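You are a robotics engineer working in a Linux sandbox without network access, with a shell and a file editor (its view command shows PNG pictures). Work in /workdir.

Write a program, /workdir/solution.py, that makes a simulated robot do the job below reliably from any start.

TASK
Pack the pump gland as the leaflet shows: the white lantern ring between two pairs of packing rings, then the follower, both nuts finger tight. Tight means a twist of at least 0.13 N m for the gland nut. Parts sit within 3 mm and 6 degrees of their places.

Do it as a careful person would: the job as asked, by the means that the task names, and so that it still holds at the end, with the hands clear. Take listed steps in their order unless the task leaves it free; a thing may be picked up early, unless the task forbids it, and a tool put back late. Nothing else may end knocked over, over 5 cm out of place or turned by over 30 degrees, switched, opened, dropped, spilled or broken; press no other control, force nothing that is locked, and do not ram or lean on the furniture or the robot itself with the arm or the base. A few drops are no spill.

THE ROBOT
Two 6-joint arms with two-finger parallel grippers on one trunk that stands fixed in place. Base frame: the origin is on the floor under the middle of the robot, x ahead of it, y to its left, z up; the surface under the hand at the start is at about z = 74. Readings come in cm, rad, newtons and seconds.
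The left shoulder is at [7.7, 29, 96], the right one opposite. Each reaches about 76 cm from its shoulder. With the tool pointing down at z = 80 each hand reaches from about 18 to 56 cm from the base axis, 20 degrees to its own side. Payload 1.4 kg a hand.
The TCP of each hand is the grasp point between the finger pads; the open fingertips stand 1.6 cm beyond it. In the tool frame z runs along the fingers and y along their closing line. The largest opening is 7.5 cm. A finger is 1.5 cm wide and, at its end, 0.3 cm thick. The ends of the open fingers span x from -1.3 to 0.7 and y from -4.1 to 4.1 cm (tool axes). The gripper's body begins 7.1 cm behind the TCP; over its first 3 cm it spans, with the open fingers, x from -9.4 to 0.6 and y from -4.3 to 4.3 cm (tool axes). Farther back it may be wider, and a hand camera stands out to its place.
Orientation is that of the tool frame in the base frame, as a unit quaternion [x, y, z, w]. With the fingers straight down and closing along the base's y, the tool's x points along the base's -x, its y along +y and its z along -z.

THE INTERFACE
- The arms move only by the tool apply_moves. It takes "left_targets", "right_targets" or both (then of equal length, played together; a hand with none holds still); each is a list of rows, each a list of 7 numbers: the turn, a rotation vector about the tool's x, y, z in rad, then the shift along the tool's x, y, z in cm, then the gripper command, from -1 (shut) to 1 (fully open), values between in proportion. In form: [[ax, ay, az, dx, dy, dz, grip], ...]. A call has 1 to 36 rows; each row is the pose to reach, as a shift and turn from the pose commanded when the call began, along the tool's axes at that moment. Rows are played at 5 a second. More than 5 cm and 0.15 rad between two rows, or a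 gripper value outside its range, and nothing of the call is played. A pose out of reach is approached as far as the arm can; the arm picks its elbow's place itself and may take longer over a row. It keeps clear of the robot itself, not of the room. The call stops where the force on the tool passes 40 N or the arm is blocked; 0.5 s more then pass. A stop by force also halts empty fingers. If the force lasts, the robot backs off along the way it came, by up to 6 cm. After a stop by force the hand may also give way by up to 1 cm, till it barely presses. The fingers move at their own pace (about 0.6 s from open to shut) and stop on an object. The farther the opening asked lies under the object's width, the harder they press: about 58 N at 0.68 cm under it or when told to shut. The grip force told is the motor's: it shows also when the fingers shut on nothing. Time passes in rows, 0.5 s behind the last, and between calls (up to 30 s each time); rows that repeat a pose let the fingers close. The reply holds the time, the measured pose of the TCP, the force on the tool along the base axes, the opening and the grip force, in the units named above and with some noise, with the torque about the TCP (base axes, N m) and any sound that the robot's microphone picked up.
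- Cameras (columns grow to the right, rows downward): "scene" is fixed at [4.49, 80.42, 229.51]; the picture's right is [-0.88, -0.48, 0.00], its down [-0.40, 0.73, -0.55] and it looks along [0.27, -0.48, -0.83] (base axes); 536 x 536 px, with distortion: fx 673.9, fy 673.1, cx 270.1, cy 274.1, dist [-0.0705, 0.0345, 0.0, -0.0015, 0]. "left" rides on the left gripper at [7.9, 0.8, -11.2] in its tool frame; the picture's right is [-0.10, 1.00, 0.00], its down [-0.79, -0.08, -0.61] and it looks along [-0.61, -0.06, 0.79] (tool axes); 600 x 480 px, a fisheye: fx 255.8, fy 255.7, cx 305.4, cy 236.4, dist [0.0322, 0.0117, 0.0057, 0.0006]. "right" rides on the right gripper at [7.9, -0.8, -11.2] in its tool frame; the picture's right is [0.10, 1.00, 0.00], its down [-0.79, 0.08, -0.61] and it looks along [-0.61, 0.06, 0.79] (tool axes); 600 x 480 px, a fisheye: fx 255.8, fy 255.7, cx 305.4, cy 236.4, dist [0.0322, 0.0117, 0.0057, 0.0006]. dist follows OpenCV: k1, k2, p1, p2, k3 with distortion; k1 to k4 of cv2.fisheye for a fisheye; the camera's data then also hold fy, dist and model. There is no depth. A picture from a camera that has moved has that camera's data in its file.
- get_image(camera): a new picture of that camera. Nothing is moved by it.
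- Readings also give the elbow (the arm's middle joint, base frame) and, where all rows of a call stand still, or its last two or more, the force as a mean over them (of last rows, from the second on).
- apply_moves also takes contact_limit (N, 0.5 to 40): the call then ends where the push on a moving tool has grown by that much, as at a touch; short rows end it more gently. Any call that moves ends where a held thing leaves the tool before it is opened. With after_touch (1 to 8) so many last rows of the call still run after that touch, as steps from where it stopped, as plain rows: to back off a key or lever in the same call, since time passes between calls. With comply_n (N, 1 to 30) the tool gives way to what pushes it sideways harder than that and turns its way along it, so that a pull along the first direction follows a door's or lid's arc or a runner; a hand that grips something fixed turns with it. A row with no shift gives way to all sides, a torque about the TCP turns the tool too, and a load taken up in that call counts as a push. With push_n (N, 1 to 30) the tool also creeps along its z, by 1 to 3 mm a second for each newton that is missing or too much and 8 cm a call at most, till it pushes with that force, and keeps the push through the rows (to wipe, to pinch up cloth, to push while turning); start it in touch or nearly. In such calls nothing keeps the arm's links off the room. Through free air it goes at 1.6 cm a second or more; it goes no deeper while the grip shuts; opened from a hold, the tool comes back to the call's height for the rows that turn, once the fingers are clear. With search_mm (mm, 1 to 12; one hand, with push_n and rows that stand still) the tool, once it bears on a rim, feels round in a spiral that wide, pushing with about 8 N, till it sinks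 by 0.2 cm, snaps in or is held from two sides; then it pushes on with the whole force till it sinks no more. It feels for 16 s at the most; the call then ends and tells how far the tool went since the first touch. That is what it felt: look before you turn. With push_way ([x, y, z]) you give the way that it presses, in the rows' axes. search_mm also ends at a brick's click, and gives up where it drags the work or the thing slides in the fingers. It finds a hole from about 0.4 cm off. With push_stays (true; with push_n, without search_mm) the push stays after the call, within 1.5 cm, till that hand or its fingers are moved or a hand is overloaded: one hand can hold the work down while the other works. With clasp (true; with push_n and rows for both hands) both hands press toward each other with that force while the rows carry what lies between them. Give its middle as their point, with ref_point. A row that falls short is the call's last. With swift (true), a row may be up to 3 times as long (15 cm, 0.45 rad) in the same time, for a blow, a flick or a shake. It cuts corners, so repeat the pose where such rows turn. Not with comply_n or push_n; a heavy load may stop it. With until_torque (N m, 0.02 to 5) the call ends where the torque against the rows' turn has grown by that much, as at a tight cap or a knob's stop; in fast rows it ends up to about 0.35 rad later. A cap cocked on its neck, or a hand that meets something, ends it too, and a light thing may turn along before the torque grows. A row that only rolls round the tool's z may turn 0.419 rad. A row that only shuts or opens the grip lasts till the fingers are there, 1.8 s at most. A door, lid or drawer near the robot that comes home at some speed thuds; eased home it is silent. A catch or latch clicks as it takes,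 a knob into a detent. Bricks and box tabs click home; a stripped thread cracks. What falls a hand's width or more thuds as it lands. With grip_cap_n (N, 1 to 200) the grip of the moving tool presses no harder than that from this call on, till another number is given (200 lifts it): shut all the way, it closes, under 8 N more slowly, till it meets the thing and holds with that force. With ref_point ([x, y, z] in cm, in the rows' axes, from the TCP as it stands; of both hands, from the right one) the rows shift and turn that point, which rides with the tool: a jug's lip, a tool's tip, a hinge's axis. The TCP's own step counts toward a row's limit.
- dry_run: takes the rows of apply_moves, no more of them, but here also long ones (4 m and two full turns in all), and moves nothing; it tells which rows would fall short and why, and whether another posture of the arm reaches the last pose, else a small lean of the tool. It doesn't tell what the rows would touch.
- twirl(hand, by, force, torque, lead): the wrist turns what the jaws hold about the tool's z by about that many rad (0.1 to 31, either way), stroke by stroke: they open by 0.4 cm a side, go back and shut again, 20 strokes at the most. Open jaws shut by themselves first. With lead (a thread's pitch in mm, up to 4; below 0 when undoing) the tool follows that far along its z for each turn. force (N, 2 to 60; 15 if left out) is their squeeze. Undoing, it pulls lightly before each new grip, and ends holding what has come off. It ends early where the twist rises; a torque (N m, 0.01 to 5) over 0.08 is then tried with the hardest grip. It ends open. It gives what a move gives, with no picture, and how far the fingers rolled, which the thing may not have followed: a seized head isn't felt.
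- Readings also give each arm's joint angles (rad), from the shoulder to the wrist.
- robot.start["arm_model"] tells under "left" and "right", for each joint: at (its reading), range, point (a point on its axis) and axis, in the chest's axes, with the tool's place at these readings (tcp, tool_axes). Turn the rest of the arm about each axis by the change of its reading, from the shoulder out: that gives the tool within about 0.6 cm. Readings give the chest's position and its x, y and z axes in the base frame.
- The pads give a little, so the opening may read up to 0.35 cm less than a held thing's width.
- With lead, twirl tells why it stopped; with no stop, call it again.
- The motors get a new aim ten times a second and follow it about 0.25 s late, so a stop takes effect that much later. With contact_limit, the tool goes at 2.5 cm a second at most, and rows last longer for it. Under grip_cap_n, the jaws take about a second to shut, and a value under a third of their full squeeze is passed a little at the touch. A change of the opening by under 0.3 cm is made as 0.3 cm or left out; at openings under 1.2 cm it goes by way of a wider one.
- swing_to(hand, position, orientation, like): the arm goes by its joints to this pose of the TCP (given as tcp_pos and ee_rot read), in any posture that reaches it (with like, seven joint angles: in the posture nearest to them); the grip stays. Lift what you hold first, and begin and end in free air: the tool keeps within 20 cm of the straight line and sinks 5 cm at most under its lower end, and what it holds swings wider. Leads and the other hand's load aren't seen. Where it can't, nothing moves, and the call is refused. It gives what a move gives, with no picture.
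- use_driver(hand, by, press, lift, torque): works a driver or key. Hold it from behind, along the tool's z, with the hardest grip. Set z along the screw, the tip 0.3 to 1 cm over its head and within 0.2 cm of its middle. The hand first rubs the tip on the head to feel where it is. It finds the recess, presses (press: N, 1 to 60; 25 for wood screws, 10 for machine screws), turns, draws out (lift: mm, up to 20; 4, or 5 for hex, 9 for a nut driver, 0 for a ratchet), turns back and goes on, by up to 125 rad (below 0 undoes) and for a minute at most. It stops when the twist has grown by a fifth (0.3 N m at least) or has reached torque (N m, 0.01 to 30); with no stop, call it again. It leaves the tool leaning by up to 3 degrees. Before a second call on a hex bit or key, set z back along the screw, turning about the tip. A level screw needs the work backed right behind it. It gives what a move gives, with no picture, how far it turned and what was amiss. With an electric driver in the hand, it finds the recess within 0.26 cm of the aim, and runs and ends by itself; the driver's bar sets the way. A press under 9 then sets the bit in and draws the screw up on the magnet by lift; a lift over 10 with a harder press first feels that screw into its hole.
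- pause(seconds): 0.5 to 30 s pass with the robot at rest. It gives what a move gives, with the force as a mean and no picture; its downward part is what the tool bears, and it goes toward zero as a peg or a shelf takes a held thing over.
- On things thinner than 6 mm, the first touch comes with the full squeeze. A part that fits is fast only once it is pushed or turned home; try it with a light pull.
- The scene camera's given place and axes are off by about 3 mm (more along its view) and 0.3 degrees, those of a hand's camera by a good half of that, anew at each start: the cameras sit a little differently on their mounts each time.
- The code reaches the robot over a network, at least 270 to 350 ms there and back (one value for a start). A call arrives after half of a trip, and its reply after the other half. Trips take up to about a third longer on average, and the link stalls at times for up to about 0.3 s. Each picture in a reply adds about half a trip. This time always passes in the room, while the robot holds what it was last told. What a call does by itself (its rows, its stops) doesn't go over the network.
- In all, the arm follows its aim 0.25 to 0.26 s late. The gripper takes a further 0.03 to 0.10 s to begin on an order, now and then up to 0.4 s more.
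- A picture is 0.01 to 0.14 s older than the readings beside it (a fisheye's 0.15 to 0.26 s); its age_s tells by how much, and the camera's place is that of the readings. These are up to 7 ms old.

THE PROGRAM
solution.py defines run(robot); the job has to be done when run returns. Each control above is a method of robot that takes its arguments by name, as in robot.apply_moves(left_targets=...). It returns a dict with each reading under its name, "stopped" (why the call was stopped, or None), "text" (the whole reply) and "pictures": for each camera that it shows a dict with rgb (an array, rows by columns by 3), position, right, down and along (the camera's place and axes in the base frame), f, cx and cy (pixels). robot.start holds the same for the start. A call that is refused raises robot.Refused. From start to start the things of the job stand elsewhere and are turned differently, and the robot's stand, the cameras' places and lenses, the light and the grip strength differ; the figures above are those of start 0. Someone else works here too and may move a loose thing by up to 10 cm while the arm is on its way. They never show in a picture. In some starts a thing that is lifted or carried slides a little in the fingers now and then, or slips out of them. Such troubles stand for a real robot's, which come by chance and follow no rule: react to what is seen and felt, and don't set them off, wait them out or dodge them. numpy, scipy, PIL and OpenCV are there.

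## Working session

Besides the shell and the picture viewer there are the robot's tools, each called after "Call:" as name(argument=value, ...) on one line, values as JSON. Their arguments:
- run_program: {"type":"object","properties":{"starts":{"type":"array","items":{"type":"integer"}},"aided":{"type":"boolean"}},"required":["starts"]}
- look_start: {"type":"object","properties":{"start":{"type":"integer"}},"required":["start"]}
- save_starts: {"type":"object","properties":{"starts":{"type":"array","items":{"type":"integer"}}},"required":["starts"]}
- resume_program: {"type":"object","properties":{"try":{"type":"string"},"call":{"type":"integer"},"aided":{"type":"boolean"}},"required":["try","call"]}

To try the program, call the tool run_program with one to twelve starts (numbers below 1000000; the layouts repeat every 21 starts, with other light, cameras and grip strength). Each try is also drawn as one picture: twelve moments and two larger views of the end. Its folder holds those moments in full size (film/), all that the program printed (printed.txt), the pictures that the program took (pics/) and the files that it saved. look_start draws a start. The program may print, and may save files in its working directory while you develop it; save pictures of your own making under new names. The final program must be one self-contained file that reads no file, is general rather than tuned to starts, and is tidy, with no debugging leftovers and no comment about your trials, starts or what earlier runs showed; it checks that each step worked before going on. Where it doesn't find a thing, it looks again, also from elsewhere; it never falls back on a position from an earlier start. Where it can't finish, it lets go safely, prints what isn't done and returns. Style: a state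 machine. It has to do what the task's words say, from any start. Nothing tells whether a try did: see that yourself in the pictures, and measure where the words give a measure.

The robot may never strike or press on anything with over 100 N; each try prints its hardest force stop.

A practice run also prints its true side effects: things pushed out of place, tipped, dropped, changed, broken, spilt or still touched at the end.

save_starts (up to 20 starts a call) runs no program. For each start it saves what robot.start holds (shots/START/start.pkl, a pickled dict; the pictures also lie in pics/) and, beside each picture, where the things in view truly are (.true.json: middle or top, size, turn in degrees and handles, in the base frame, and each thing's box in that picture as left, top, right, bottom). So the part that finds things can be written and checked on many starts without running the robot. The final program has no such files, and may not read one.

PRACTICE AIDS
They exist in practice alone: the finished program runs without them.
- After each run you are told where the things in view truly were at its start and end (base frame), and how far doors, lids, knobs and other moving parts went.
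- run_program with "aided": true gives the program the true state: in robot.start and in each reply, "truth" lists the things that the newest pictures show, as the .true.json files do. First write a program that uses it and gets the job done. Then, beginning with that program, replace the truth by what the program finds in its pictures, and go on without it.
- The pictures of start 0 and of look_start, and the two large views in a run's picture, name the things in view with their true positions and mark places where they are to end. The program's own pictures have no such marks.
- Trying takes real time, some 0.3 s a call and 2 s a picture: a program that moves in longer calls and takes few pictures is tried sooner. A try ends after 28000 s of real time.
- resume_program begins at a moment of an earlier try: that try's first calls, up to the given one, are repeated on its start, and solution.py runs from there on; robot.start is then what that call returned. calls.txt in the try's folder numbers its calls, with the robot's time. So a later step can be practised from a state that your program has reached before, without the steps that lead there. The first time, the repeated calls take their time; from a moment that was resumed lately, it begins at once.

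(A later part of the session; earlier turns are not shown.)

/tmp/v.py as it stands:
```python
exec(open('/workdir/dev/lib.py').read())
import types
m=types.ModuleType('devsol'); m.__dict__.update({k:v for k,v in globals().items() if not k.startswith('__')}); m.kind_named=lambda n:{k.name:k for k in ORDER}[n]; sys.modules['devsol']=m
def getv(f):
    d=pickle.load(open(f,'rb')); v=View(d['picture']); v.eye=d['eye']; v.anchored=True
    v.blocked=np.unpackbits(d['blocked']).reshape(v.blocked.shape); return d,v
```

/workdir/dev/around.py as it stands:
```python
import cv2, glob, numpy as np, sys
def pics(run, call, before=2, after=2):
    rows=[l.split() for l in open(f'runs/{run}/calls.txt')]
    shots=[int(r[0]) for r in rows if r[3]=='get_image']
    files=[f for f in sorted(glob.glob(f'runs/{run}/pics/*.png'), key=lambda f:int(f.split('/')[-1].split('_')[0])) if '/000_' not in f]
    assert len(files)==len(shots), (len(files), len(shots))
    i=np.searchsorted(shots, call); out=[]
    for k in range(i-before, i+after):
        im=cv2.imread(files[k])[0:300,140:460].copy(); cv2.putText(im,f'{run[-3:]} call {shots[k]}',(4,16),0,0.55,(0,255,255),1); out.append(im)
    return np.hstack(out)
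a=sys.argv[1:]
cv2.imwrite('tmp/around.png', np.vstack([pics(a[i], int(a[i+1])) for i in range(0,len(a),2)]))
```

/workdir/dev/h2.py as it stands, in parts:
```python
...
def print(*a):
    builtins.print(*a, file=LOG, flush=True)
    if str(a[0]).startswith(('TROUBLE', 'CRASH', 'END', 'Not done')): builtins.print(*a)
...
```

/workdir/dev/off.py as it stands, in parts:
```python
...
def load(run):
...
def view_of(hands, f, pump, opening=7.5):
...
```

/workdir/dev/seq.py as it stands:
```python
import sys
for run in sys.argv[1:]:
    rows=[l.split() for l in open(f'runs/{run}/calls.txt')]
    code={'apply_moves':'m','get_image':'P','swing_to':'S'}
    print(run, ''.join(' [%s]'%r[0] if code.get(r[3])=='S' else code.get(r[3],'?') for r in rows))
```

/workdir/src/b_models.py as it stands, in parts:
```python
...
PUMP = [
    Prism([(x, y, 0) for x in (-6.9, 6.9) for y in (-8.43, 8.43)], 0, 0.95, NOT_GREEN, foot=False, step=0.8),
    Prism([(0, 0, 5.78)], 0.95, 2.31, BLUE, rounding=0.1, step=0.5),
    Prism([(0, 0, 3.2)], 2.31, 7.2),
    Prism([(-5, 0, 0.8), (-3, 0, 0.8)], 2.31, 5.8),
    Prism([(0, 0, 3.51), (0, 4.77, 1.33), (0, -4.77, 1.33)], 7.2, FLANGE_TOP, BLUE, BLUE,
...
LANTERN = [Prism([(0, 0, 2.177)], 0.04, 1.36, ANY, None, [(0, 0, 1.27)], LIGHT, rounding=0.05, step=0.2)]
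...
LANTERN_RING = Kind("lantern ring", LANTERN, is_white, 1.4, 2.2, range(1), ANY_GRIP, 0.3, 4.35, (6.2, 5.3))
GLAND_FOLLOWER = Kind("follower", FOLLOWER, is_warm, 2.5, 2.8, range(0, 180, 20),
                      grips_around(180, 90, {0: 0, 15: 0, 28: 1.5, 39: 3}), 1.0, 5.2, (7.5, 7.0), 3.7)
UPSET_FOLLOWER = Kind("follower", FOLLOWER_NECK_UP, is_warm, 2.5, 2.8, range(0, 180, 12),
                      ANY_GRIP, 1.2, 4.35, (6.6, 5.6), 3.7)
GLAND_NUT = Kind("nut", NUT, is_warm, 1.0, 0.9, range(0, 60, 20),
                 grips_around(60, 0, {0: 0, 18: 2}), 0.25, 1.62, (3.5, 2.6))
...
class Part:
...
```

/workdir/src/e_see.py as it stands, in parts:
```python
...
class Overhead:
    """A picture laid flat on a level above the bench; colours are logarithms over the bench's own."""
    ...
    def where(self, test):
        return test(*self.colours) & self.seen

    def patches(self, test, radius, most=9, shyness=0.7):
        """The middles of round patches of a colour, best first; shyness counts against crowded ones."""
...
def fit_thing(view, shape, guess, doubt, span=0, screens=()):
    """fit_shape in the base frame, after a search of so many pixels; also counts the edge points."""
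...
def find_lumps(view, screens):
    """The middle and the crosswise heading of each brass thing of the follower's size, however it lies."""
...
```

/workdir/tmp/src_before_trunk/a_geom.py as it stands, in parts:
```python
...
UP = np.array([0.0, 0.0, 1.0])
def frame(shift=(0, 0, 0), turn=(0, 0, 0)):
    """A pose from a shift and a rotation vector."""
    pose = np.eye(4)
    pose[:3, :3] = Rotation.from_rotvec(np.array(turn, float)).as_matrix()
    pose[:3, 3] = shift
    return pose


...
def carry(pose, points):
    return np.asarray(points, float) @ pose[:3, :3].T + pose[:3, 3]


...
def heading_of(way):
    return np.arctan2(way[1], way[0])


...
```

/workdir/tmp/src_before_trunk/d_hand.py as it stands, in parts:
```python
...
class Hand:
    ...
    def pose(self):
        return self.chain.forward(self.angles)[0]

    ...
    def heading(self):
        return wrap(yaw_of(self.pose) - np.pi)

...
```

View /workdir/tmp/around.png

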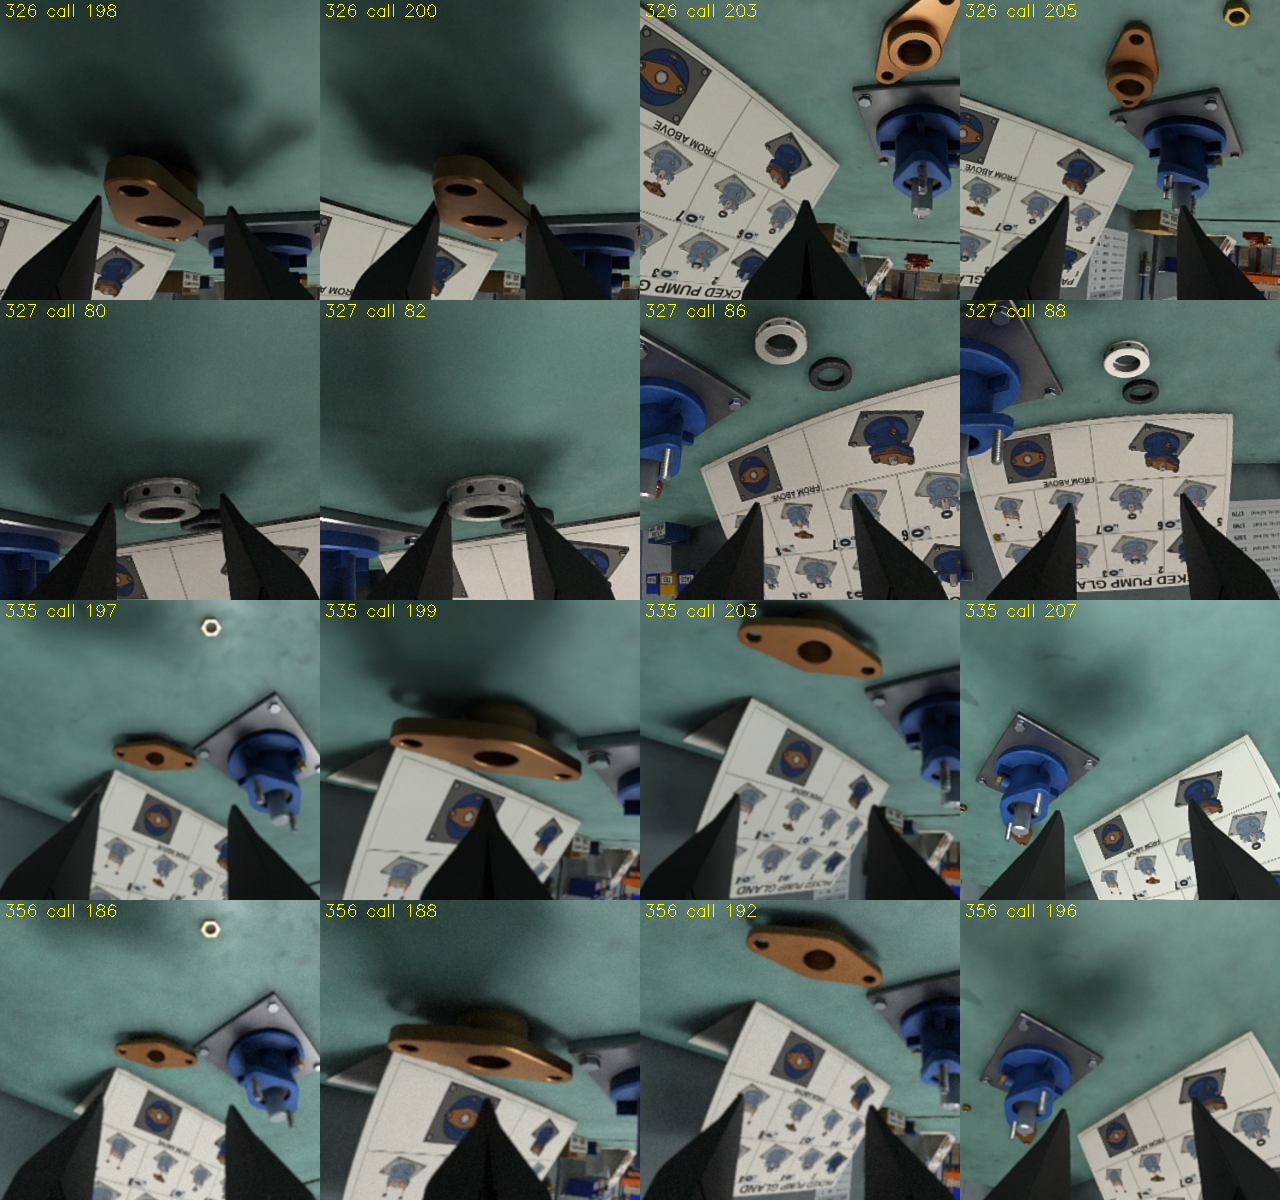

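View /workdir/runs/041_start326/film.png

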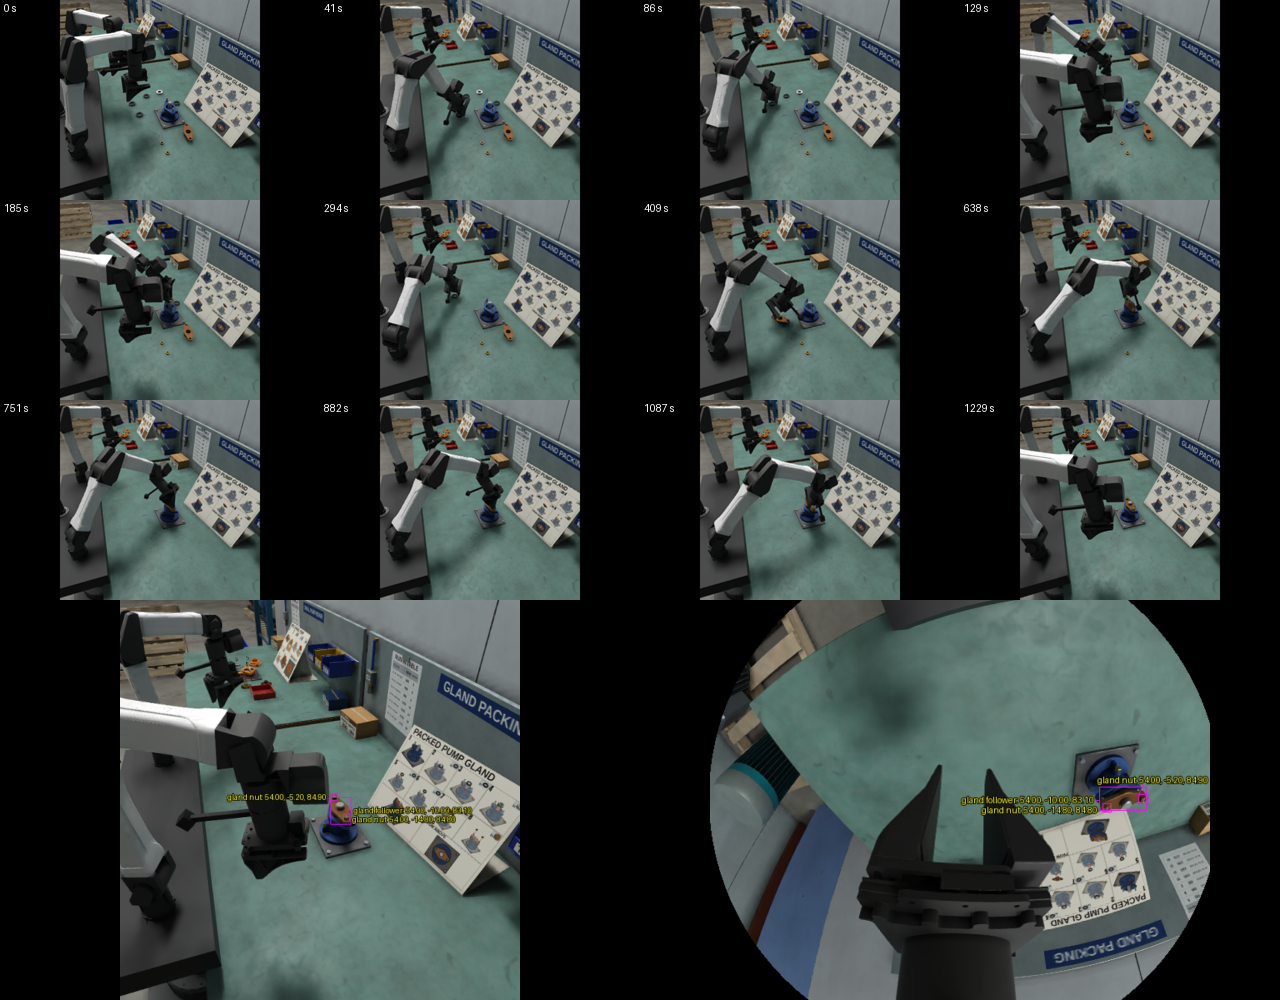

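Call:
run_program(starts=[334,336,337,338,339,340,341,342,343,344])

```text
start 334: the program ran to its end; ended at 320 s after 151 calls; force stops 0; side effects: none; picture: runs/042_start334/film.png
truly, at the start (base frame, cm): packing ring middle [51.1, -0.7, 74.5], turned -86.0 degrees; packing ring middle [39.2, 0.9, 74.5], turned -124.0 degrees; lantern ring middle [45.6, -7.5, 74.7], turned -103.0 degrees; packing ring middle [62.6, 1.3, 74.5], turned -102.0 degrees; packing ring middle [44.4, 9.9, 74.5], turned -113.0 degrees; gland follower middle [58.9, -41.3, 75.3], turned -81.0 degrees; gland nut middle [55.9, -30.5, 74.5], turned -117.0 degrees; gland nut middle [41.6, -37.2, 74.5], turned -86.0 degrees
truly, at the end (base frame, cm): lantern ring middle [52.6, -8.9, 76.2], turned -94.0 degrees; packing ring middle [62.6, 1.3, 74.5], turned -102.0 degrees; packing ring middle [44.4, 9.9, 74.5], turned -113.0 degrees; gland follower middle [58.9, -41.3, 75.3], turned -81.0 degrees; gland nut middle [55.9, -30.5, 74.5], turned -117.0 degrees; gland nut middle [41.6, -37.2, 74.5], turned -86.0 degrees
the right arm was stopped: stopped in row 7 (right hand): the held thing left the tool; the commanded pose is now the measured one
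Not done: lantern ring, packing ring, packing ring, follower, nut, nut, tightening the nuts

start 336: the program ran to its end; ended at 1063 s after 516 calls; force stops 0; side effects: none; picture: runs/042_start336/film.png
truly, at the start (base frame, cm): packing ring middle [53.3, 3.2, 74.5], turned -96.0 degrees; packing ring middle [38.3, 6.1, 74.5], turned -100.0 degrees; lantern ring middle [53.1, 12.6, 74.7], turned -92.0 degrees; packing ring middle [64.9, 2.2, 74.5], turned -87.0 degrees; packing ring middle [46.3, 27.6, 74.5], turned -90.0 degrees; gland follower middle [57.9, -23.2, 75.3], turned -81.0 degrees; gland nut middle [56.1, -34.6, 74.5], turned -100.0 degrees; gland nut middle [60.7, -41.4, 74.5], turned -109.0 degrees
truly, at the end (base frame, cm): packing ring middle [54.0, -9.9, 81.3], turned -98.0 degrees; gland follower middle [54.1, -10.0, 83.1], turned -91.0 degrees; gland nut middle [54.0, -14.8, 84.9], turned -125.0 degrees; gland nut middle [54.0, -5.2, 84.9], turned -43.0 degrees
Done; the nuts stand fast at 0.55 and 0.73 N m

start 337: the program ran to its end; ended at 1086 s after 538 calls; force stops 1, the hardest at 40 N; side effects: none; picture: runs/042_start337/film.png
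truly, at the start (base frame, cm): packing ring middle [46.4, 2.6, 74.5], turned -64.0 degrees; packing ring middle [43.0, 10.2, 74.5], turned -92.0 degrees; lantern ring middle [57.3, 14.6, 74.7], turned -71.0 degrees; packing ring middle [64.6, 12.5, 74.5], turned -74.0 degrees; packing ring middle [49.1, 21.6, 74.5], turned -57.0 degrees; gland follower middle [58.0, -32.4, 75.3], turned -116.0 degrees; gland nut middle [45.9, -23.5, 74.5], turned -65.0 degrees; gland nut middle [40.0, -39.8, 74.5], turned -52.0 degrees
truly, at the end (base frame, cm): packing ring middle [54.0, -10.0, 81.3], turned -99.0 degrees; gland follower middle [54.1, -10.0, 83.1], turned -91.0 degrees; gland nut middle [54.0, -14.8, 84.9], turned -94.0 degrees; gland nut middle [54.0, -5.2, 84.9], turned 129.0 degrees
the right arm was stopped: stopped in row 6 (right hand): the held thing left the tool; the commanded pose is now the measured one
the right fingers were stopped: stopped in row 1 (right hand): the force on the tool passed its limit at 40 N (the readings are from after the stop); the commanded pose is now the measured one
Done; the nuts stand fast at 0.56 and 0.53 N m

start 338: the program ran to its end; ended at 1047 s after 521 calls; force stops 0; side effects: none; picture: runs/042_start338/film.png
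truly, at the start (base frame, cm): packing ring middle [39.6, -3.4, 74.5], turned -97.0 degrees; packing ring middle [46.0, 18.5, 74.5], turned -60.0 degrees; lantern ring middle [55.7, 16.6, 74.7], turned -104.0 degrees; packing ring middle [62.3, 4.6, 74.5], turned -69.0 degrees; packing ring middle [53.4, 27.2, 74.5], turned -68.0 degrees; gland follower middle [60.2, -34.1, 75.3], turned -41.0 degrees; gland nut middle [38.3, -18.5, 74.5], turned -127.0 degrees; gland nut middle [45.2, -36.1, 74.5], turned -105.0 degrees
truly, at the end (base frame, cm): packing ring middle [54.0, -10.0, 81.3], turned -81.0 degrees; gland follower middle [54.0, -10.0, 83.1], turned 89.0 degrees; gland nut middle [54.0, -14.8, 84.8], turned 150.0 degrees; gland nut middle [54.0, -5.2, 84.9], turned 85.0 degrees
Done; the nuts stand fast at 0.52 and 0.68 N m

start 339: the program ran to its end; ended at 1139 s after 540 calls; force stops 0; side effects: none; picture: runs/042_start339/film.png
truly, at the start (base frame, cm): packing ring middle [46.0, 3.8, 74.5], turned -67.0 degrees; packing ring middle [43.2, 19.6, 74.5], turned -119.0 degrees; lantern ring middle [56.3, 10.5, 74.7], turned -79.0 degrees; packing ring middle [63.5, 1.7, 74.5], turned -88.0 degrees; packing ring middle [55.8, 20.0, 74.5], turned -61.0 degrees; gland follower middle [64.2, -34.6, 75.3], turned -83.0 degrees; gland nut middle [48.5, -20.6, 74.5], turned -125.0 degrees; gland nut middle [41.2, -35.9, 74.5], turned -62.0 degrees
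truly, at the end (base frame, cm): packing ring middle [54.0, -9.9, 81.3], turned -98.0 degrees; gland follower middle [54.0, -10.0, 83.1], turned 91.0 degrees; gland nut middle [54.0, -14.8, 84.8], turned 48.0 degrees; gland nut middle [54.0, -5.2, 84.9], turned 146.0 degrees
Done; the nuts stand fast at 0.63 and 0.74 N m

start 340: the program ran to its end; ended at 1086 s after 515 calls; force stops 0; side effects: none; picture: runs/042_start340/film.png
truly, at the start (base frame, cm): packing ring middle [33.7, 5.9, 74.5], turned -121.0 degrees; packing ring middle [47.5, 16.3, 74.5], turned -124.0 degrees; lantern ring middle [57.0, 16.4, 74.7], turned -78.0 degrees; packing ring middle [57.5, 5.5, 74.5], turned -127.0 degrees; packing ring middle [58.6, 28.2, 74.5], turned -80.0 degrees; gland follower middle [60.4, -25.0, 75.3], turned -99.0 degrees; gland nut middle [36.5, -28.0, 74.5], turned -70.0 degrees; gland nut middle [50.0, -32.8, 74.5], turned -103.0 degrees
truly, at the end (base frame, cm): packing ring middle [54.0, -10.0, 81.3], turned -140.0 degrees; gland follower middle [54.1, -10.0, 83.1], turned -90.0 degrees; gland nut middle [54.0, -5.2, 84.9], turned -27.0 degrees; gland nut middle [54.0, -14.8, 84.9], turned -112.0 degrees
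the packing ring isn't where it should be
Done; the nuts stand fast at 0.45 and 0.64 N m

start 341: the program ran to its end; ended at 1224 s after 585 calls; force stops 0; side effects: none; picture: runs/042_start341/film.png
truly, at the start (base frame, cm): packing ring middle [43.3, 7.0, 74.5], turned -100.0 degrees; packing ring middle [35.6, 14.0, 74.5], turned -89.0 degrees; lantern ring middle [54.1, 4.3, 74.7], turned -99.0 degrees; packing ring middle [51.6, 14.5, 74.5], turned -54.0 degrees; packing ring middle [45.9, 23.0, 74.5], turned -98.0 degrees; gland follower middle [56.7, -26.1, 75.3], turned -42.0 degrees; gland nut middle [46.7, -24.4, 74.5], turned -52.0 degrees; gland nut middle [42.5, -34.7, 74.5], turned -59.0 degrees
truly, at the end (base frame, cm): packing ring middle [54.0, -9.9, 81.3], turned -82.0 degrees; gland follower middle [54.0, -10.1, 83.1], turned 89.0 degrees; gland nut middle [54.0, -14.8, 84.8], turned -176.0 degrees; gland nut middle [54.0, -5.2, 85.0], turned -109.0 degrees
the packing ring isn't where it should be
the packing ring isn't where it should be
the packing ring didn't go over the shaft
the packing ring didn't go over the shaft
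Done; the nuts stand fast at 0.52 and 0.58 N m

start 342: the program ran to its end; ended at 1055 s after 507 calls; force stops 0; side effects: none; picture: runs/042_start342/film.png
truly, at the start (base frame, cm): packing ring middle [47.7, 7.4, 74.5], turned -102.0 degrees; packing ring middle [41.2, 14.7, 74.5], turned -90.0 degrees; lantern ring middle [64.9, 16.8, 74.7], turned -111.0 degrees; packing ring middle [54.3, 11.1, 74.5], turned -88.0 degrees; packing ring middle [55.9, 23.2, 74.5], turned -75.0 degrees; gland follower middle [65.8, -26.2, 75.3], turned -80.0 degrees; gland nut middle [46.1, -33.6, 74.5], turned -71.0 degrees; gland nut middle [50.9, -34.4, 74.5], turned -101.0 degrees
truly, at the end (base frame, cm): packing ring middle [54.0, -10.0, 81.3], turned -113.0 degrees; gland follower middle [54.1, -10.0, 83.1], turned -90.0 degrees; gland nut middle [54.0, -5.2, 84.9], turned 39.0 degrees; gland nut middle [54.0, -14.8, 84.9], turned -118.0 degrees
Done; the nuts stand fast at 0.47 and 0.64 N m

start 343: the program ran to its end; ended at 1084 s after 513 calls; force stops 0; side effects: none; picture: runs/042_start343/film.png
truly, at the start (base frame, cm): packing ring middle [41.9, 3.4, 74.5], turned -54.0 degrees; packing ring middle [44.7, 20.2, 74.5], turned -107.0 degrees; lantern ring middle [52.1, 2.0, 74.7], turned -76.0 degrees; packing ring middle [59.7, 11.2, 74.5], turned -111.0 degrees; packing ring middle [59.7, 27.6, 74.5], turned -115.0 degrees; gland follower middle [55.7, -33.2, 75.3], turned -103.0 degrees; gland nut middle [41.6, -31.0, 74.5], turned -95.0 degrees; gland nut middle [34.8, -34.7, 74.5], turned -95.0 degrees
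truly, at the end (base frame, cm): packing ring middle [54.0, -10.0, 81.3], turned -137.0 degrees; gland follower middle [54.0, -10.0, 83.1], turned -91.0 degrees; gland nut middle [54.0, -14.8, 84.8], turned -93.0 degrees; gland nut middle [54.0, -5.2, 84.9], turned 158.0 degrees
the follower isn't where it should be
Done; the nuts stand fast at 0.46 and 0.62 N m

start 344: the program ran to its end; ended at 1041 s after 499 calls; force stops 0; side effects: none; picture: runs/042_start344/film.png
truly, at the start (base frame, cm): packing ring middle [42.2, 8.8, 74.5], turned -124.0 degrees; packing ring middle [39.2, 17.9, 74.5], turned -82.0 degrees; lantern ring middle [58.8, 1.2, 74.7], turned -128.0 degrees; packing ring middle [51.6, 7.5, 74.5], turned -102.0 degrees; packing ring middle [55.7, 17.2, 74.5], turned -118.0 degrees; gland follower middle [55.2, -26.4, 75.3], turned -87.0 degrees; gland nut middle [48.1, -23.1, 74.5], turned -97.0 degrees; gland nut middle [43.2, -30.2, 74.5], turned -110.0 degrees
truly, at the end (base frame, cm): packing ring middle [54.0, -10.0, 81.3], turned -143.0 degrees; gland follower middle [54.1, -10.0, 83.1], turned -91.0 degrees; gland nut middle [54.0, -14.8, 84.9], turned -118.0 degrees; gland nut middle [54.0, -5.2, 84.9], turned 47.0 degrees
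the packing ring isn't where it should be
Done; the nuts stand fast at 0.48 and 0.77 N m
```

```bash
cd /workdir && python dev/seq.py 042_start334 042_start337 042_start341 | cut -c1-460
```

```text
042_start334 mmPm [5]mPm [9]mPmmPmPmmmPmPmmPmmmPmmPmPmP [37]mPmmPmmPmPmmmPmPmmPmmmPmPmP [65]mPmmPmmPmPmmmPmPm [83]PmPm [88]mPm [92]mPm [96]mPm [100]mPm [104]mPm [108]mPm [112]mPm [116]mPm [120]mPm [124]mPm [128]mPmPm [134]mPm [138]mPm [142]mPm [146]mP [149]mm
042_start337 mmPm [5]mPm [9]mPmmPmPmmmPmPmmPmPmPmP [32]mPmmPmmPmPmPmmPmmmPmmmPmmPmmmPmmPmPmP [70]mPmm [75]mPmmPmPmPmPmmPmmmPmmmPmPmP [102]mPmmPmmPmPmmPmPmmPmmmPmmPmPmP [132]mPmmPmmPmPmmmPmPmmPmPmmmPmmPmPmP [165]mPmm [170]mPmmPmPmmmPmPm [185]PmPmmPmPmmmPmPmmPmmmPmmmPmmPmPmPmPmPmPmPm [227]mmmPmmPmPmPmPmPmmPmmmPmPmPmmPmmPmmmPmmmPmmmPmmmPmmmPmmmPmmmPmmmPmmmPmmmPmmPmPmmPmPmmP [313]mmmPmmPmPmPmmPmmmPmmmPmmmPmPmmPmmPmmmmmmPmmmPmmmPmmmPmmmPmmmPmmmPmmPmPmmPmPmmPmPm
042_start341 mmPm [5]mPm [9]mPmmP [15]mPmPmmPmPmmmPmP [31]mmPmmmPmPmPmP [45]mPmmPmmPmPmmmPmPmmPmmmPmmmPmPmPmP [79]mPmmPmmPmPmmmPmPmmPmmmPmmmPmmmPmPmPmP [117]mPmm [122]mPmmPmPmmmPmPmmPmmmPmP [145]mmPmmmPmPmP [157]mPmmPmmPmPmmmPmPmmPmmmPmmmPmP [187]mmPmmmPmPmP [199]mPmm [204]mPmmPmPmmPmPmmPmmPmPmPmPmPm [232]mmmPmmPmPmPmmPmmmPmmPmPmmPmmPmmmPmmmPmmmPmmmPmmmPmmmPmmPmPmmPmPmmPmPmmPmPmmPmPmmP [314]mmmPmmPmPmmmPmPmmPmmmPmPmPmPmmPmmPmmmPmmmPmmmPmmmPmmmPmmmPmmPmPmmP
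```

View /workdir/runs/042_start334/film.png

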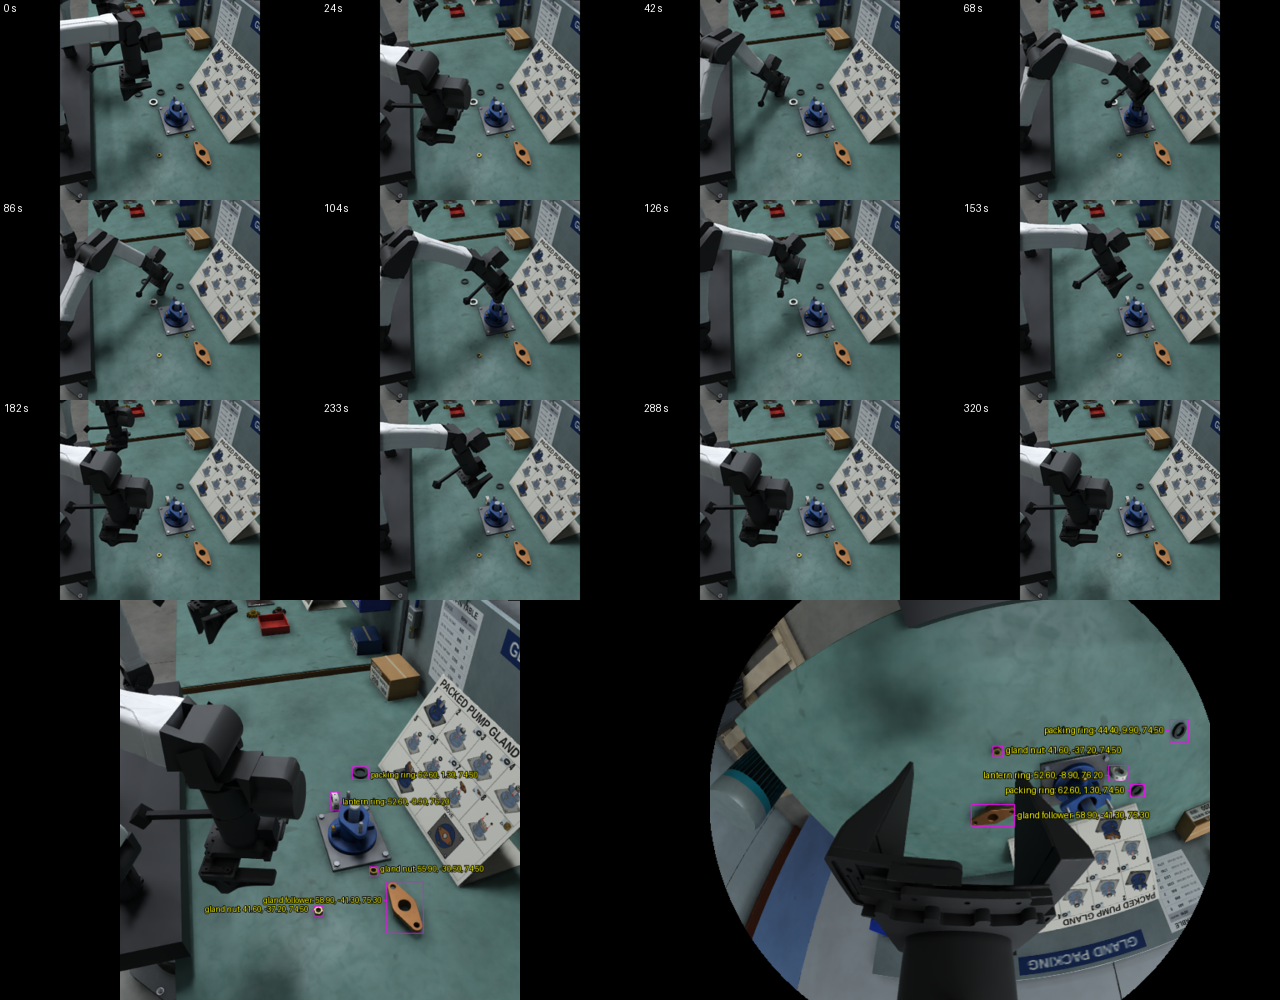

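Call:
save_starts(starts=[334,337])

```text
shots/334: start.pkl, pics/000_scene.true.json, pics/000_right.true.json, pics/000_left.true.json
shots/337: start.pkl, pics/000_scene.true.json, pics/000_right.true.json, pics/000_left.true.json
```

```bash
cd /workdir && python dev/around.py 042_start334 83 042_start334 93 042_start337 185 042_start337 195; sed -n '183,200p' runs/042_start337/calls.txt | tr '\n' ';'
```

```text
183 305.9 s get_image;184 309.1 s apply_moves;185 310.1 s swing_to;186 310.4 s get_image;187 315.7 s apply_moves;188 316.0 s get_image;189 320.9 s apply_moves;190 323.2 s apply_moves;191 323.5 s get_image;192 325.8 s apply_moves;193 326.1 s get_image;194 328.0 s apply_moves;195 329.6 s apply_moves;196 331.2 s apply_moves;197 331.5 s get_image;198 334.5 s apply_moves;199 334.8 s get_image;200 337.8 s apply_moves;
```

View /workdir/tmp/around.png

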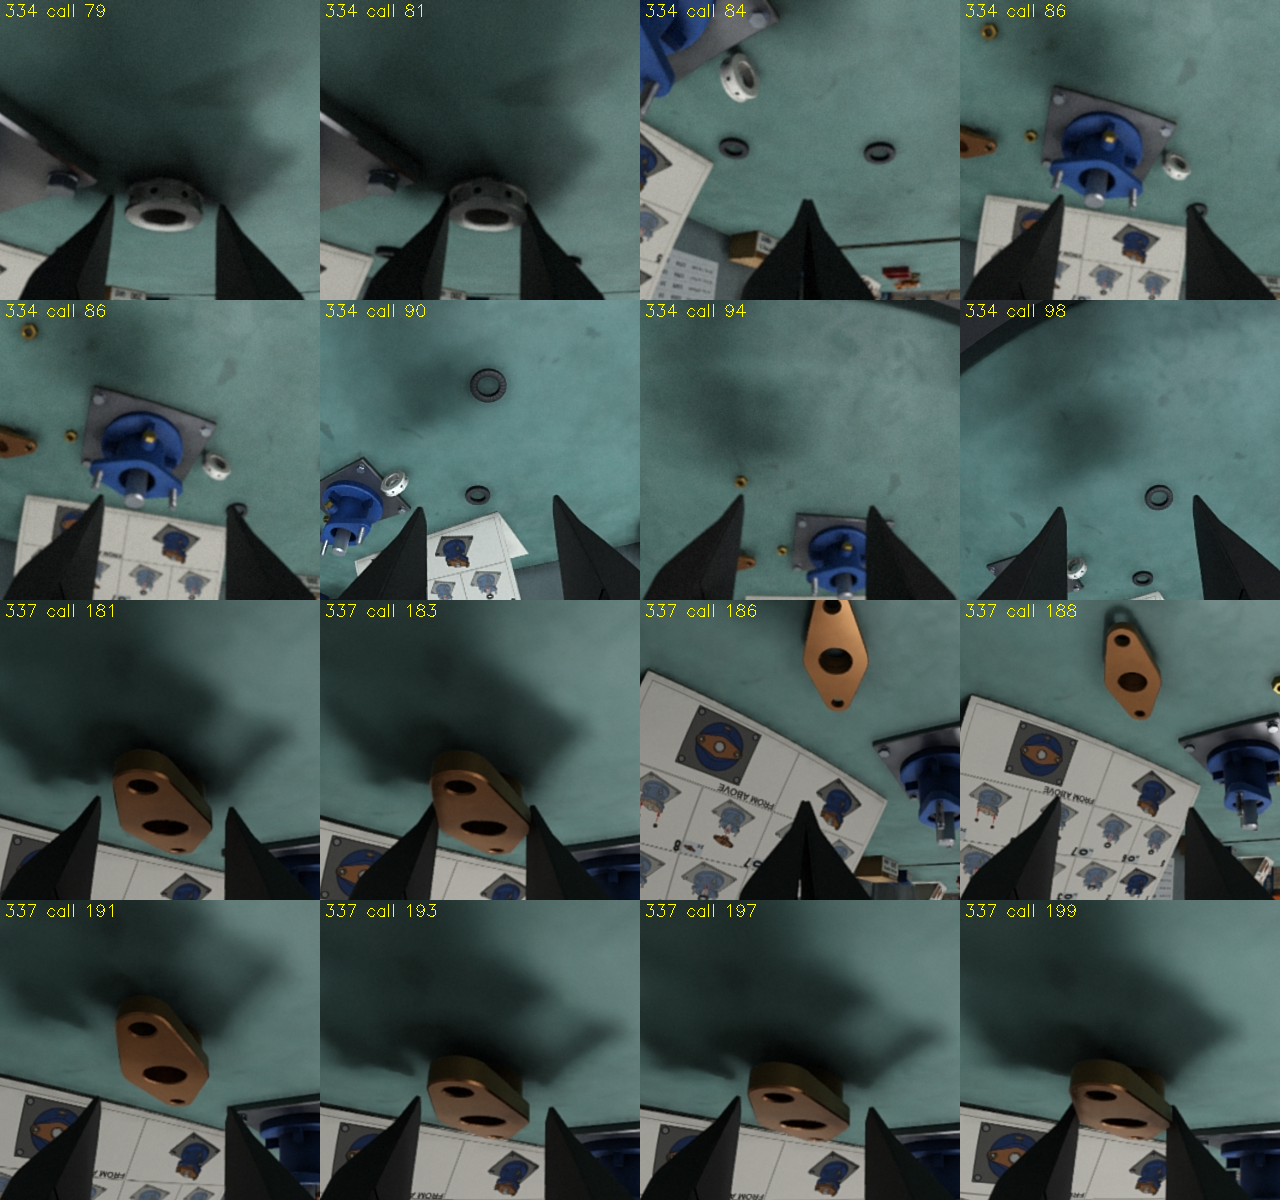

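```bash
cd /workdir && cp -r src tmp/src_v4 && python dev/seq.py 042_start337 | cut -c440-900; cat > /tmp/strays.py <<'EOF'
def on_edge(kind, middle, heading):
    """The pose of a part that stands on its edge with its top toward the heading."""
    return frame(middle + 0.95 * kind.radius * UP, heading * UP) @ frame(turn=(0, np.pi / 2, 0)) \
        @ frame(-kind.height / 2 * UP, np.pi / 2 * UP * (kind is GLAND_NUT))


def find_strays(view, kinds, pump, report=None):
    """Parts that don't lie flat on the bench, but lean on the pump's plate or stand on their edge."""
    screens, doubt, found = [(PUMP[1:], pump)], [0.6, 0.6, 0.6, 0.2, 0.2, 0.2], []
    for middle in Overhead(view, 0.9 * kinds[0].radius, screens).patches(kinds[0].colour, kinds[0].radius, 4, 0.3):
        facing, fits = heading_of(view.eye[:3, 3] - middle), []
        for kind in kinds:
            guesses = [frame(middle + 0.5 * UP, yaw * UP) for yaw in np.radians(kind.trial_yaws)]
            guesses += [on_edge(kind, middle, facing + aside) for aside in np.radians(range(-75, 76, 15))]
            fits += [(fit_thing(view, kind.shape, guess, doubt, 9, screens), kind) for guess in guesses]
        fits = sorted(fits, key=lambda pair: -pair[0].share)[:3]
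        fits = [(fit_thing(view, kind.shape, fit.pose, doubt, 6, screens), kind) for fit, kind in fits]
        fit, kind = max(fits, key=lambda pair: pair[0].share)
        if report is not None: report.append((fit, kind))
        if fit.share > 0.7 and fit.count > 50:
            found.append(Part(kind, fit.pose))
    return found
def tell(rep):
    return ['%s %.2f/%d %s tilt %.0f az %.0f' % ('U' if k is UPSET_FOLLOWER else k.name[0], f.share, f.count, carry(f.pose, k.height/2*UP).round(1), np.degrees(np.arccos(f.pose[2,2])), np.degrees(heading_of(f.pose[:3,2]))) for f,k in rep if f.share>.55]
EOF
cat > /tmp/t.py <<'EOF'
exec(open('/workdir/dev/off.py').read()); exec(open('/tmp/strays.py').read())
import time
hands,shots=load('042_start334'); pump=frame((54,-20,74),0.02*UP)
for n in (84,86,90,94,98,102,106,110,114):
    h,v,fit=view_of(hands,shots[n],pump); rep=[]; t=time.time()
    find_strays(v,[LANTERN_RING],pump,rep); print(n,h.name,'%.2f'%fit.share,tell(rep),'%.1fs'%(time.time()-t))
EOF
python /tmp/t.py; cat > /tmp/t2.py <<'EOF'
exec(open('/tmp/v.py').read()); exec(open('/tmp/strays.py').read())
import time
for f in sorted(glob.glob('/workdir/runs/03[349]_start*/o_*_search.jpg')):
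    d,v=getv(os.path.dirname(f)+'/v_%s.pkl'%f.split('/')[-1][2:5])
    T=[t for t in d['truth'] if 'foll' in t['name'] and 'centre' in t and 20<t['tilt']<160]
    if not T: continue
    rep=[]; t=time.time(); find_strays(v,[GLAND_FOLLOWER,UPSET_FOLLOWER],d['extra']['pump'],rep)
    print(f[14:32],T[0]['centre'],T[0]['yaw'],T[0]['tilt'],tell(rep),'lumps',len(find_lumps(v,[(PUMP,d['extra']['pump'])])),'%.1fs'%(time.time()-t))
EOF
timeout 400 python /tmp/t2.py | cut -c1-250
```

```text
PmmmPmmPmPmmPmPmmPmPmmPmPmmP [402]mmPmmmmmmmmmmmmmmmmmmmmmmPmmmmmmmmmmmmmmmmmmmmmPmmmm [455]mmmPmmPmmmmmmmmmmmmmmmmmmmmmmPmmmmm [491]mmmPmmPmmmmmmmmmmmmmmm [514]mmmPmmPmm [524]mmmPmmPmmm [535]mmm
84 right 0.83 ['l 0.69/119 [78.7  8.4 76. ] tilt 77 az 120'] 1.2s
86 right 0.84 ['l 0.60/100 [ 71.1 -19.8  73.3] tilt 38 az 8'] 1.2s
90 left 0.79 ['l 0.68/119 [69.7  2.7 76.3] tilt 74 az -104', 'l 0.55/119 [79.5  4.2 76.2] tilt 115 az 96', 'l 0.70/119 [73.4  1.8 74.7] tilt 82 az -109'] 1.3s
94 right 0.81 ['l 0.73/68 [ 70.5 -18.5  76.8] tilt 83 az 114', 'l 0.62/108 [ 71.4 -24.   74.8] tilt 36 az 10'] 1.1s
98 left 1.00 ['l 0.71/73 [71.2  3.  76.5] tilt 82 az -110', 'l 0.61/119 [69.1 -4.1 75.7] tilt 133 az 164', 'l 0.63/119 [67.8  0.6 73.5] tilt 25 az 16', 'l 0.74/43 [69.6 -7.8 77.6] tilt 103 az -170'] 1.2s
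102 right 0.82 ['l 0.71/119 [ 74.6 -37.9  76. ] tilt 95 az 90', 'l 0.57/119 [ 47.7 -26.7  76.1] tilt 99 az -179'] 1.2s
106 left 0.80 ['l 0.57/119 [ 71.7 -21.   75.3] tilt 116 az 174'] 1.2s
110 right 0.81 ['l 0.60/119 [80.7  9.9 77.4] tilt 18 az -18'] 1.2s
114 left 0.83 ['l 0.72/119 [70.7  3.4 76.5] tilt 107 az 62'] 1.3s
033_start40/o_231_ [38.9, -20.0, 76.4] -87.0 75 ['f 0.57/254 [ 39.3 -20.   76.1] tilt 74 az -172'] lumps 1 4.8s
034_start3/o_083_s [36.6, -21.0, 76.4] -40.0 76 [] lumps 0 1.8s
034_start3/o_087_s [36.6, -21.0, 76.4] -40.0 76 ['f 0.70/242 [ 36.6 -20.8  76.2] tilt 73 az 46', 'f 0.70/243 [ 36.4 -20.   76.9] tilt 75 az 45'] lumps 1 3.0s
034_start3/o_091_s [36.6, -21.0, 76.4] -40.0 76 ['U 0.56/161 [ 37.1 -20.2  76.4] tilt 103 az -132'] lumps 1 1.7s
034_start3/o_095_s [36.6, -21.0, 76.4] -40.0 76 ['f 0.63/248 [ 36.7 -21.   76. ] tilt 73 az 46', 'f 0.62/249 [ 35.9 -19.2  77.7] tilt 78 az 45'] lumps 1 3.2s
034_start3/o_099_s [36.6, -21.0, 76.4] -40.0 76 ['U 0.56/109 [ 36.5 -21.1  74.8] tilt 12 az -43'] lumps 0 4.6s
034_start3/o_103_s [36.6, -21.0, 76.4] -40.0 76 ['f 0.79/227 [ 36.4 -20.8  76.1] tilt 62 az 47', 'f 0.76/210 [ 36.5 -19.9  76.8] tilt 69 az 45', 'U 0.65/144 [ 39.3 -18.4  77.8] tilt 19 az -127', 'U 0.68/127 [ 78.9 -15.2  74.8] tilt 89 az -149'] lumps
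034_start3/o_107_s [36.6, -21.0, 76.4] -40.0 76 ['U 0.80/68 [ 75.4 -27.7  77.6] tilt 68 az 119'] lumps 0 3.3s
034_start3/o_111_s [36.6, -21.0, 76.4] -40.0 76 [] lumps 0 0.1s
034_start3/o_115_s [36.6, -21.0, 76.4] -40.0 76 [] lumps 0 1.7s
034_start3/o_119_s [36.6, -21.0, 76.4] -40.0 76 ['f 0.69/242 [ 36.7 -21.   76.1] tilt 73 az 47', 'f 0.68/242 [ 36.5 -20.1  76.8] tilt 74 az 45'] lumps 1 3.4s
034_start3/o_129_s [40.8, -16.6, 76.4] -37.0 75 [] lumps 0 3.3s
034_start3/o_133_s [40.8, -16.6, 76.4] -37.0 75 ['f 0.59/252 [ 41.  -16.5  75.9] tilt 74 az 50', 'U 0.59/140 [ 38.8 -13.8  78.1] tilt 66 az 29'] lumps 1 3.5s
039_start3/o_119_s [36.6, -21.0, 76.4] -40.0 76 ['f 0.69/242 [ 36.6 -20.8  76.2] tilt 73 az 47', 'f 0.68/243 [ 36.5 -19.9  77. ] tilt 75 az 45'] lumps 1 3.3s
039_start3/o_129_s [39.7, -18.3, 76.4] -44.0 75 ['U 0.57/157 [ 39.9 -17.9  76.6] tilt 86 az -135'] lumps 1 4.4s
```

```bash
cd /workdir && cat > /tmp/t.py <<'EOF'
exec(open('/workdir/dev/off.py').read()); exec(open('/tmp/strays.py').read())
hands,shots=load('042_start334'); pump=frame((54,-20,74),0.02*UP)
ims=[]
for n in (84,86,90,102,106,110,114):
    h,v,fit=view_of(hands,shots[n],pump)
    o=Overhead(v,2.2,[(PUMP[1:],pump)])
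    m=o.where(is_white); im=np.clip(128+90*o.colours.transpose(1,2,0)[...,::-1],0,255).astype(np.uint8)*o.seen[...,None].astype(np.uint8)
    im2=im.copy(); im2[m]=(0,0,255)
    sl=np.s_[130:330,120:320]; ims.append(np.vstack([im[sl],im2[sl]]))
    best=[]
    for az in range(0,360,15):
        g=on_edge(LANTERN_RING,np.array([52.6,-8.9,74]),np.radians(az))
        if (v.eye[:3,3]-g[:3,3])@g[:3,2]<-2: continue
        f=fit_thing(v,LANTERN,g,[0.2,0.6,0.6,0.2,0.03,0.03],9,[(PUMP[1:],pump)]); best.append((f,LANTERN_RING))
    print(n,tell(sorted(best,key=lambda p:-p[0].share)[:3]),[p[:2].round(1).tolist() for p in o.patches(is_white,2.2,9,0.7)])
cv2.imwrite('/workdir/tmp/a.png',np.hstack(ims))
EOF
python /tmp/t.py | cut -c1-330
```

```text
84 ['l 0.66/119 [52.5 -8.9 76.2] tilt 90 az 176', 'l 0.65/119 [52.5 -8.9 76.2] tilt 90 az 176', 'l 0.65/119 [52.5 -8.9 76.1] tilt 90 az 177'] [[79.8, 7.2], [73.2, -20.6], [68.0, 0.2], [69.8, -15.2], [77.4, -20.8], [72.2, 2.8], [76.0, 5.0], [68.4, -4.2], [53.0, -7.6]]
86 ['l 0.71/119 [52.7 -8.8 76. ] tilt 91 az 179', 'l 0.70/119 [52.6 -8.8 76. ] tilt 91 az 177', 'l 0.69/119 [52.6 -8.8 76. ] tilt 91 az 176'] [[70.6, -19.8], [79.8, 6.4], [68.4, -0.4], [73.0, -35.8], [79.6, -37.4], [74.8, -19.4], [74.6, 3.2], [78.6, -19.0], [69.8, -13.6]]
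90 ['l 0.89/119 [52.8 -9.1 76.1] tilt 92 az 177', 'l 0.87/119 [52.8 -9.1 76. ] tilt 92 az 176', 'l 0.86/119 [52.9 -9.1 76. ] tilt 92 az 175'] [[68.6, 1.8], [79.8, -16.2], [72.0, -35.4], [79.6, 2.8], [75.8, 2.6], [69.0, -2.0], [72.4, 0.8], [68.8, -5.8], [70.2, -32.0]]
102 ['l 0.71/119 [52.5 -8.9 76.1] tilt 90 az 175', 'l 0.70/119 [52.5 -8.9 76.1] tilt 90 az 175', 'l 0.55/119 [52.7 -9.7 76. ] tilt 88 az -18'] [[48.8, -26.8], [79.8, 9.2], [73.2, -36.2], [77.0, 5.6], [74.6, 2.4], [70.4, -14.2], [71.0, -18.8], [77.2, -36.2], [68.8, -4.2]]
106 ['l 0.94/119 [52.8 -9.4 76. ] tilt 90 az 174', 'l 0.94/119 [52.7 -9.4 76. ] tilt 90 az 175', 'l 0.94/119 [52.7 -9.3 76. ] tilt 90 az 175'] [[69.2, 2.4], [74.2, 3.0], [71.4, -20.6], [71.0, -16.8], [69.4, -1.4], [77.4, 0.6], [70.4, -13.0], [74.4, -23.0], [69.0, -5.2]]
110 ['l 0.82/119 [52.6 -8.8 76.1] tilt 91 az 175', 'l 0.81/119 [52.6 -8.7 76. ] tilt 91 az 176', 'l 0.80/119 [52.6 -8.7 76.1] tilt 91 az 176'] [[79.8, 10.0], [72.8, -37.2], [68.4, 0.0], [74.0, 5.0], [77.0, 7.4], [69.6, -13.0], [76.6, -37.4], [70.6, -20.6], [70.2, -16.8]]
114 ['l 0.89/119 [52.8 -9.3 76.1] tilt 91 az 175', 'l 0.88/119 [52.9 -9.4 76. ] tilt 91 az 174', 'l 0.88/119 [52.8 -9.3 76. ] tilt 91 az 175'] [[79.8, -42.4], [68.8, 3.0], [79.6, 4.2], [72.4, -34.0], [77.2, -39.4], [69.2, -3.0], [75.8, 3.8], [70.8, -17.8], [70.4, -13.6]]
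```

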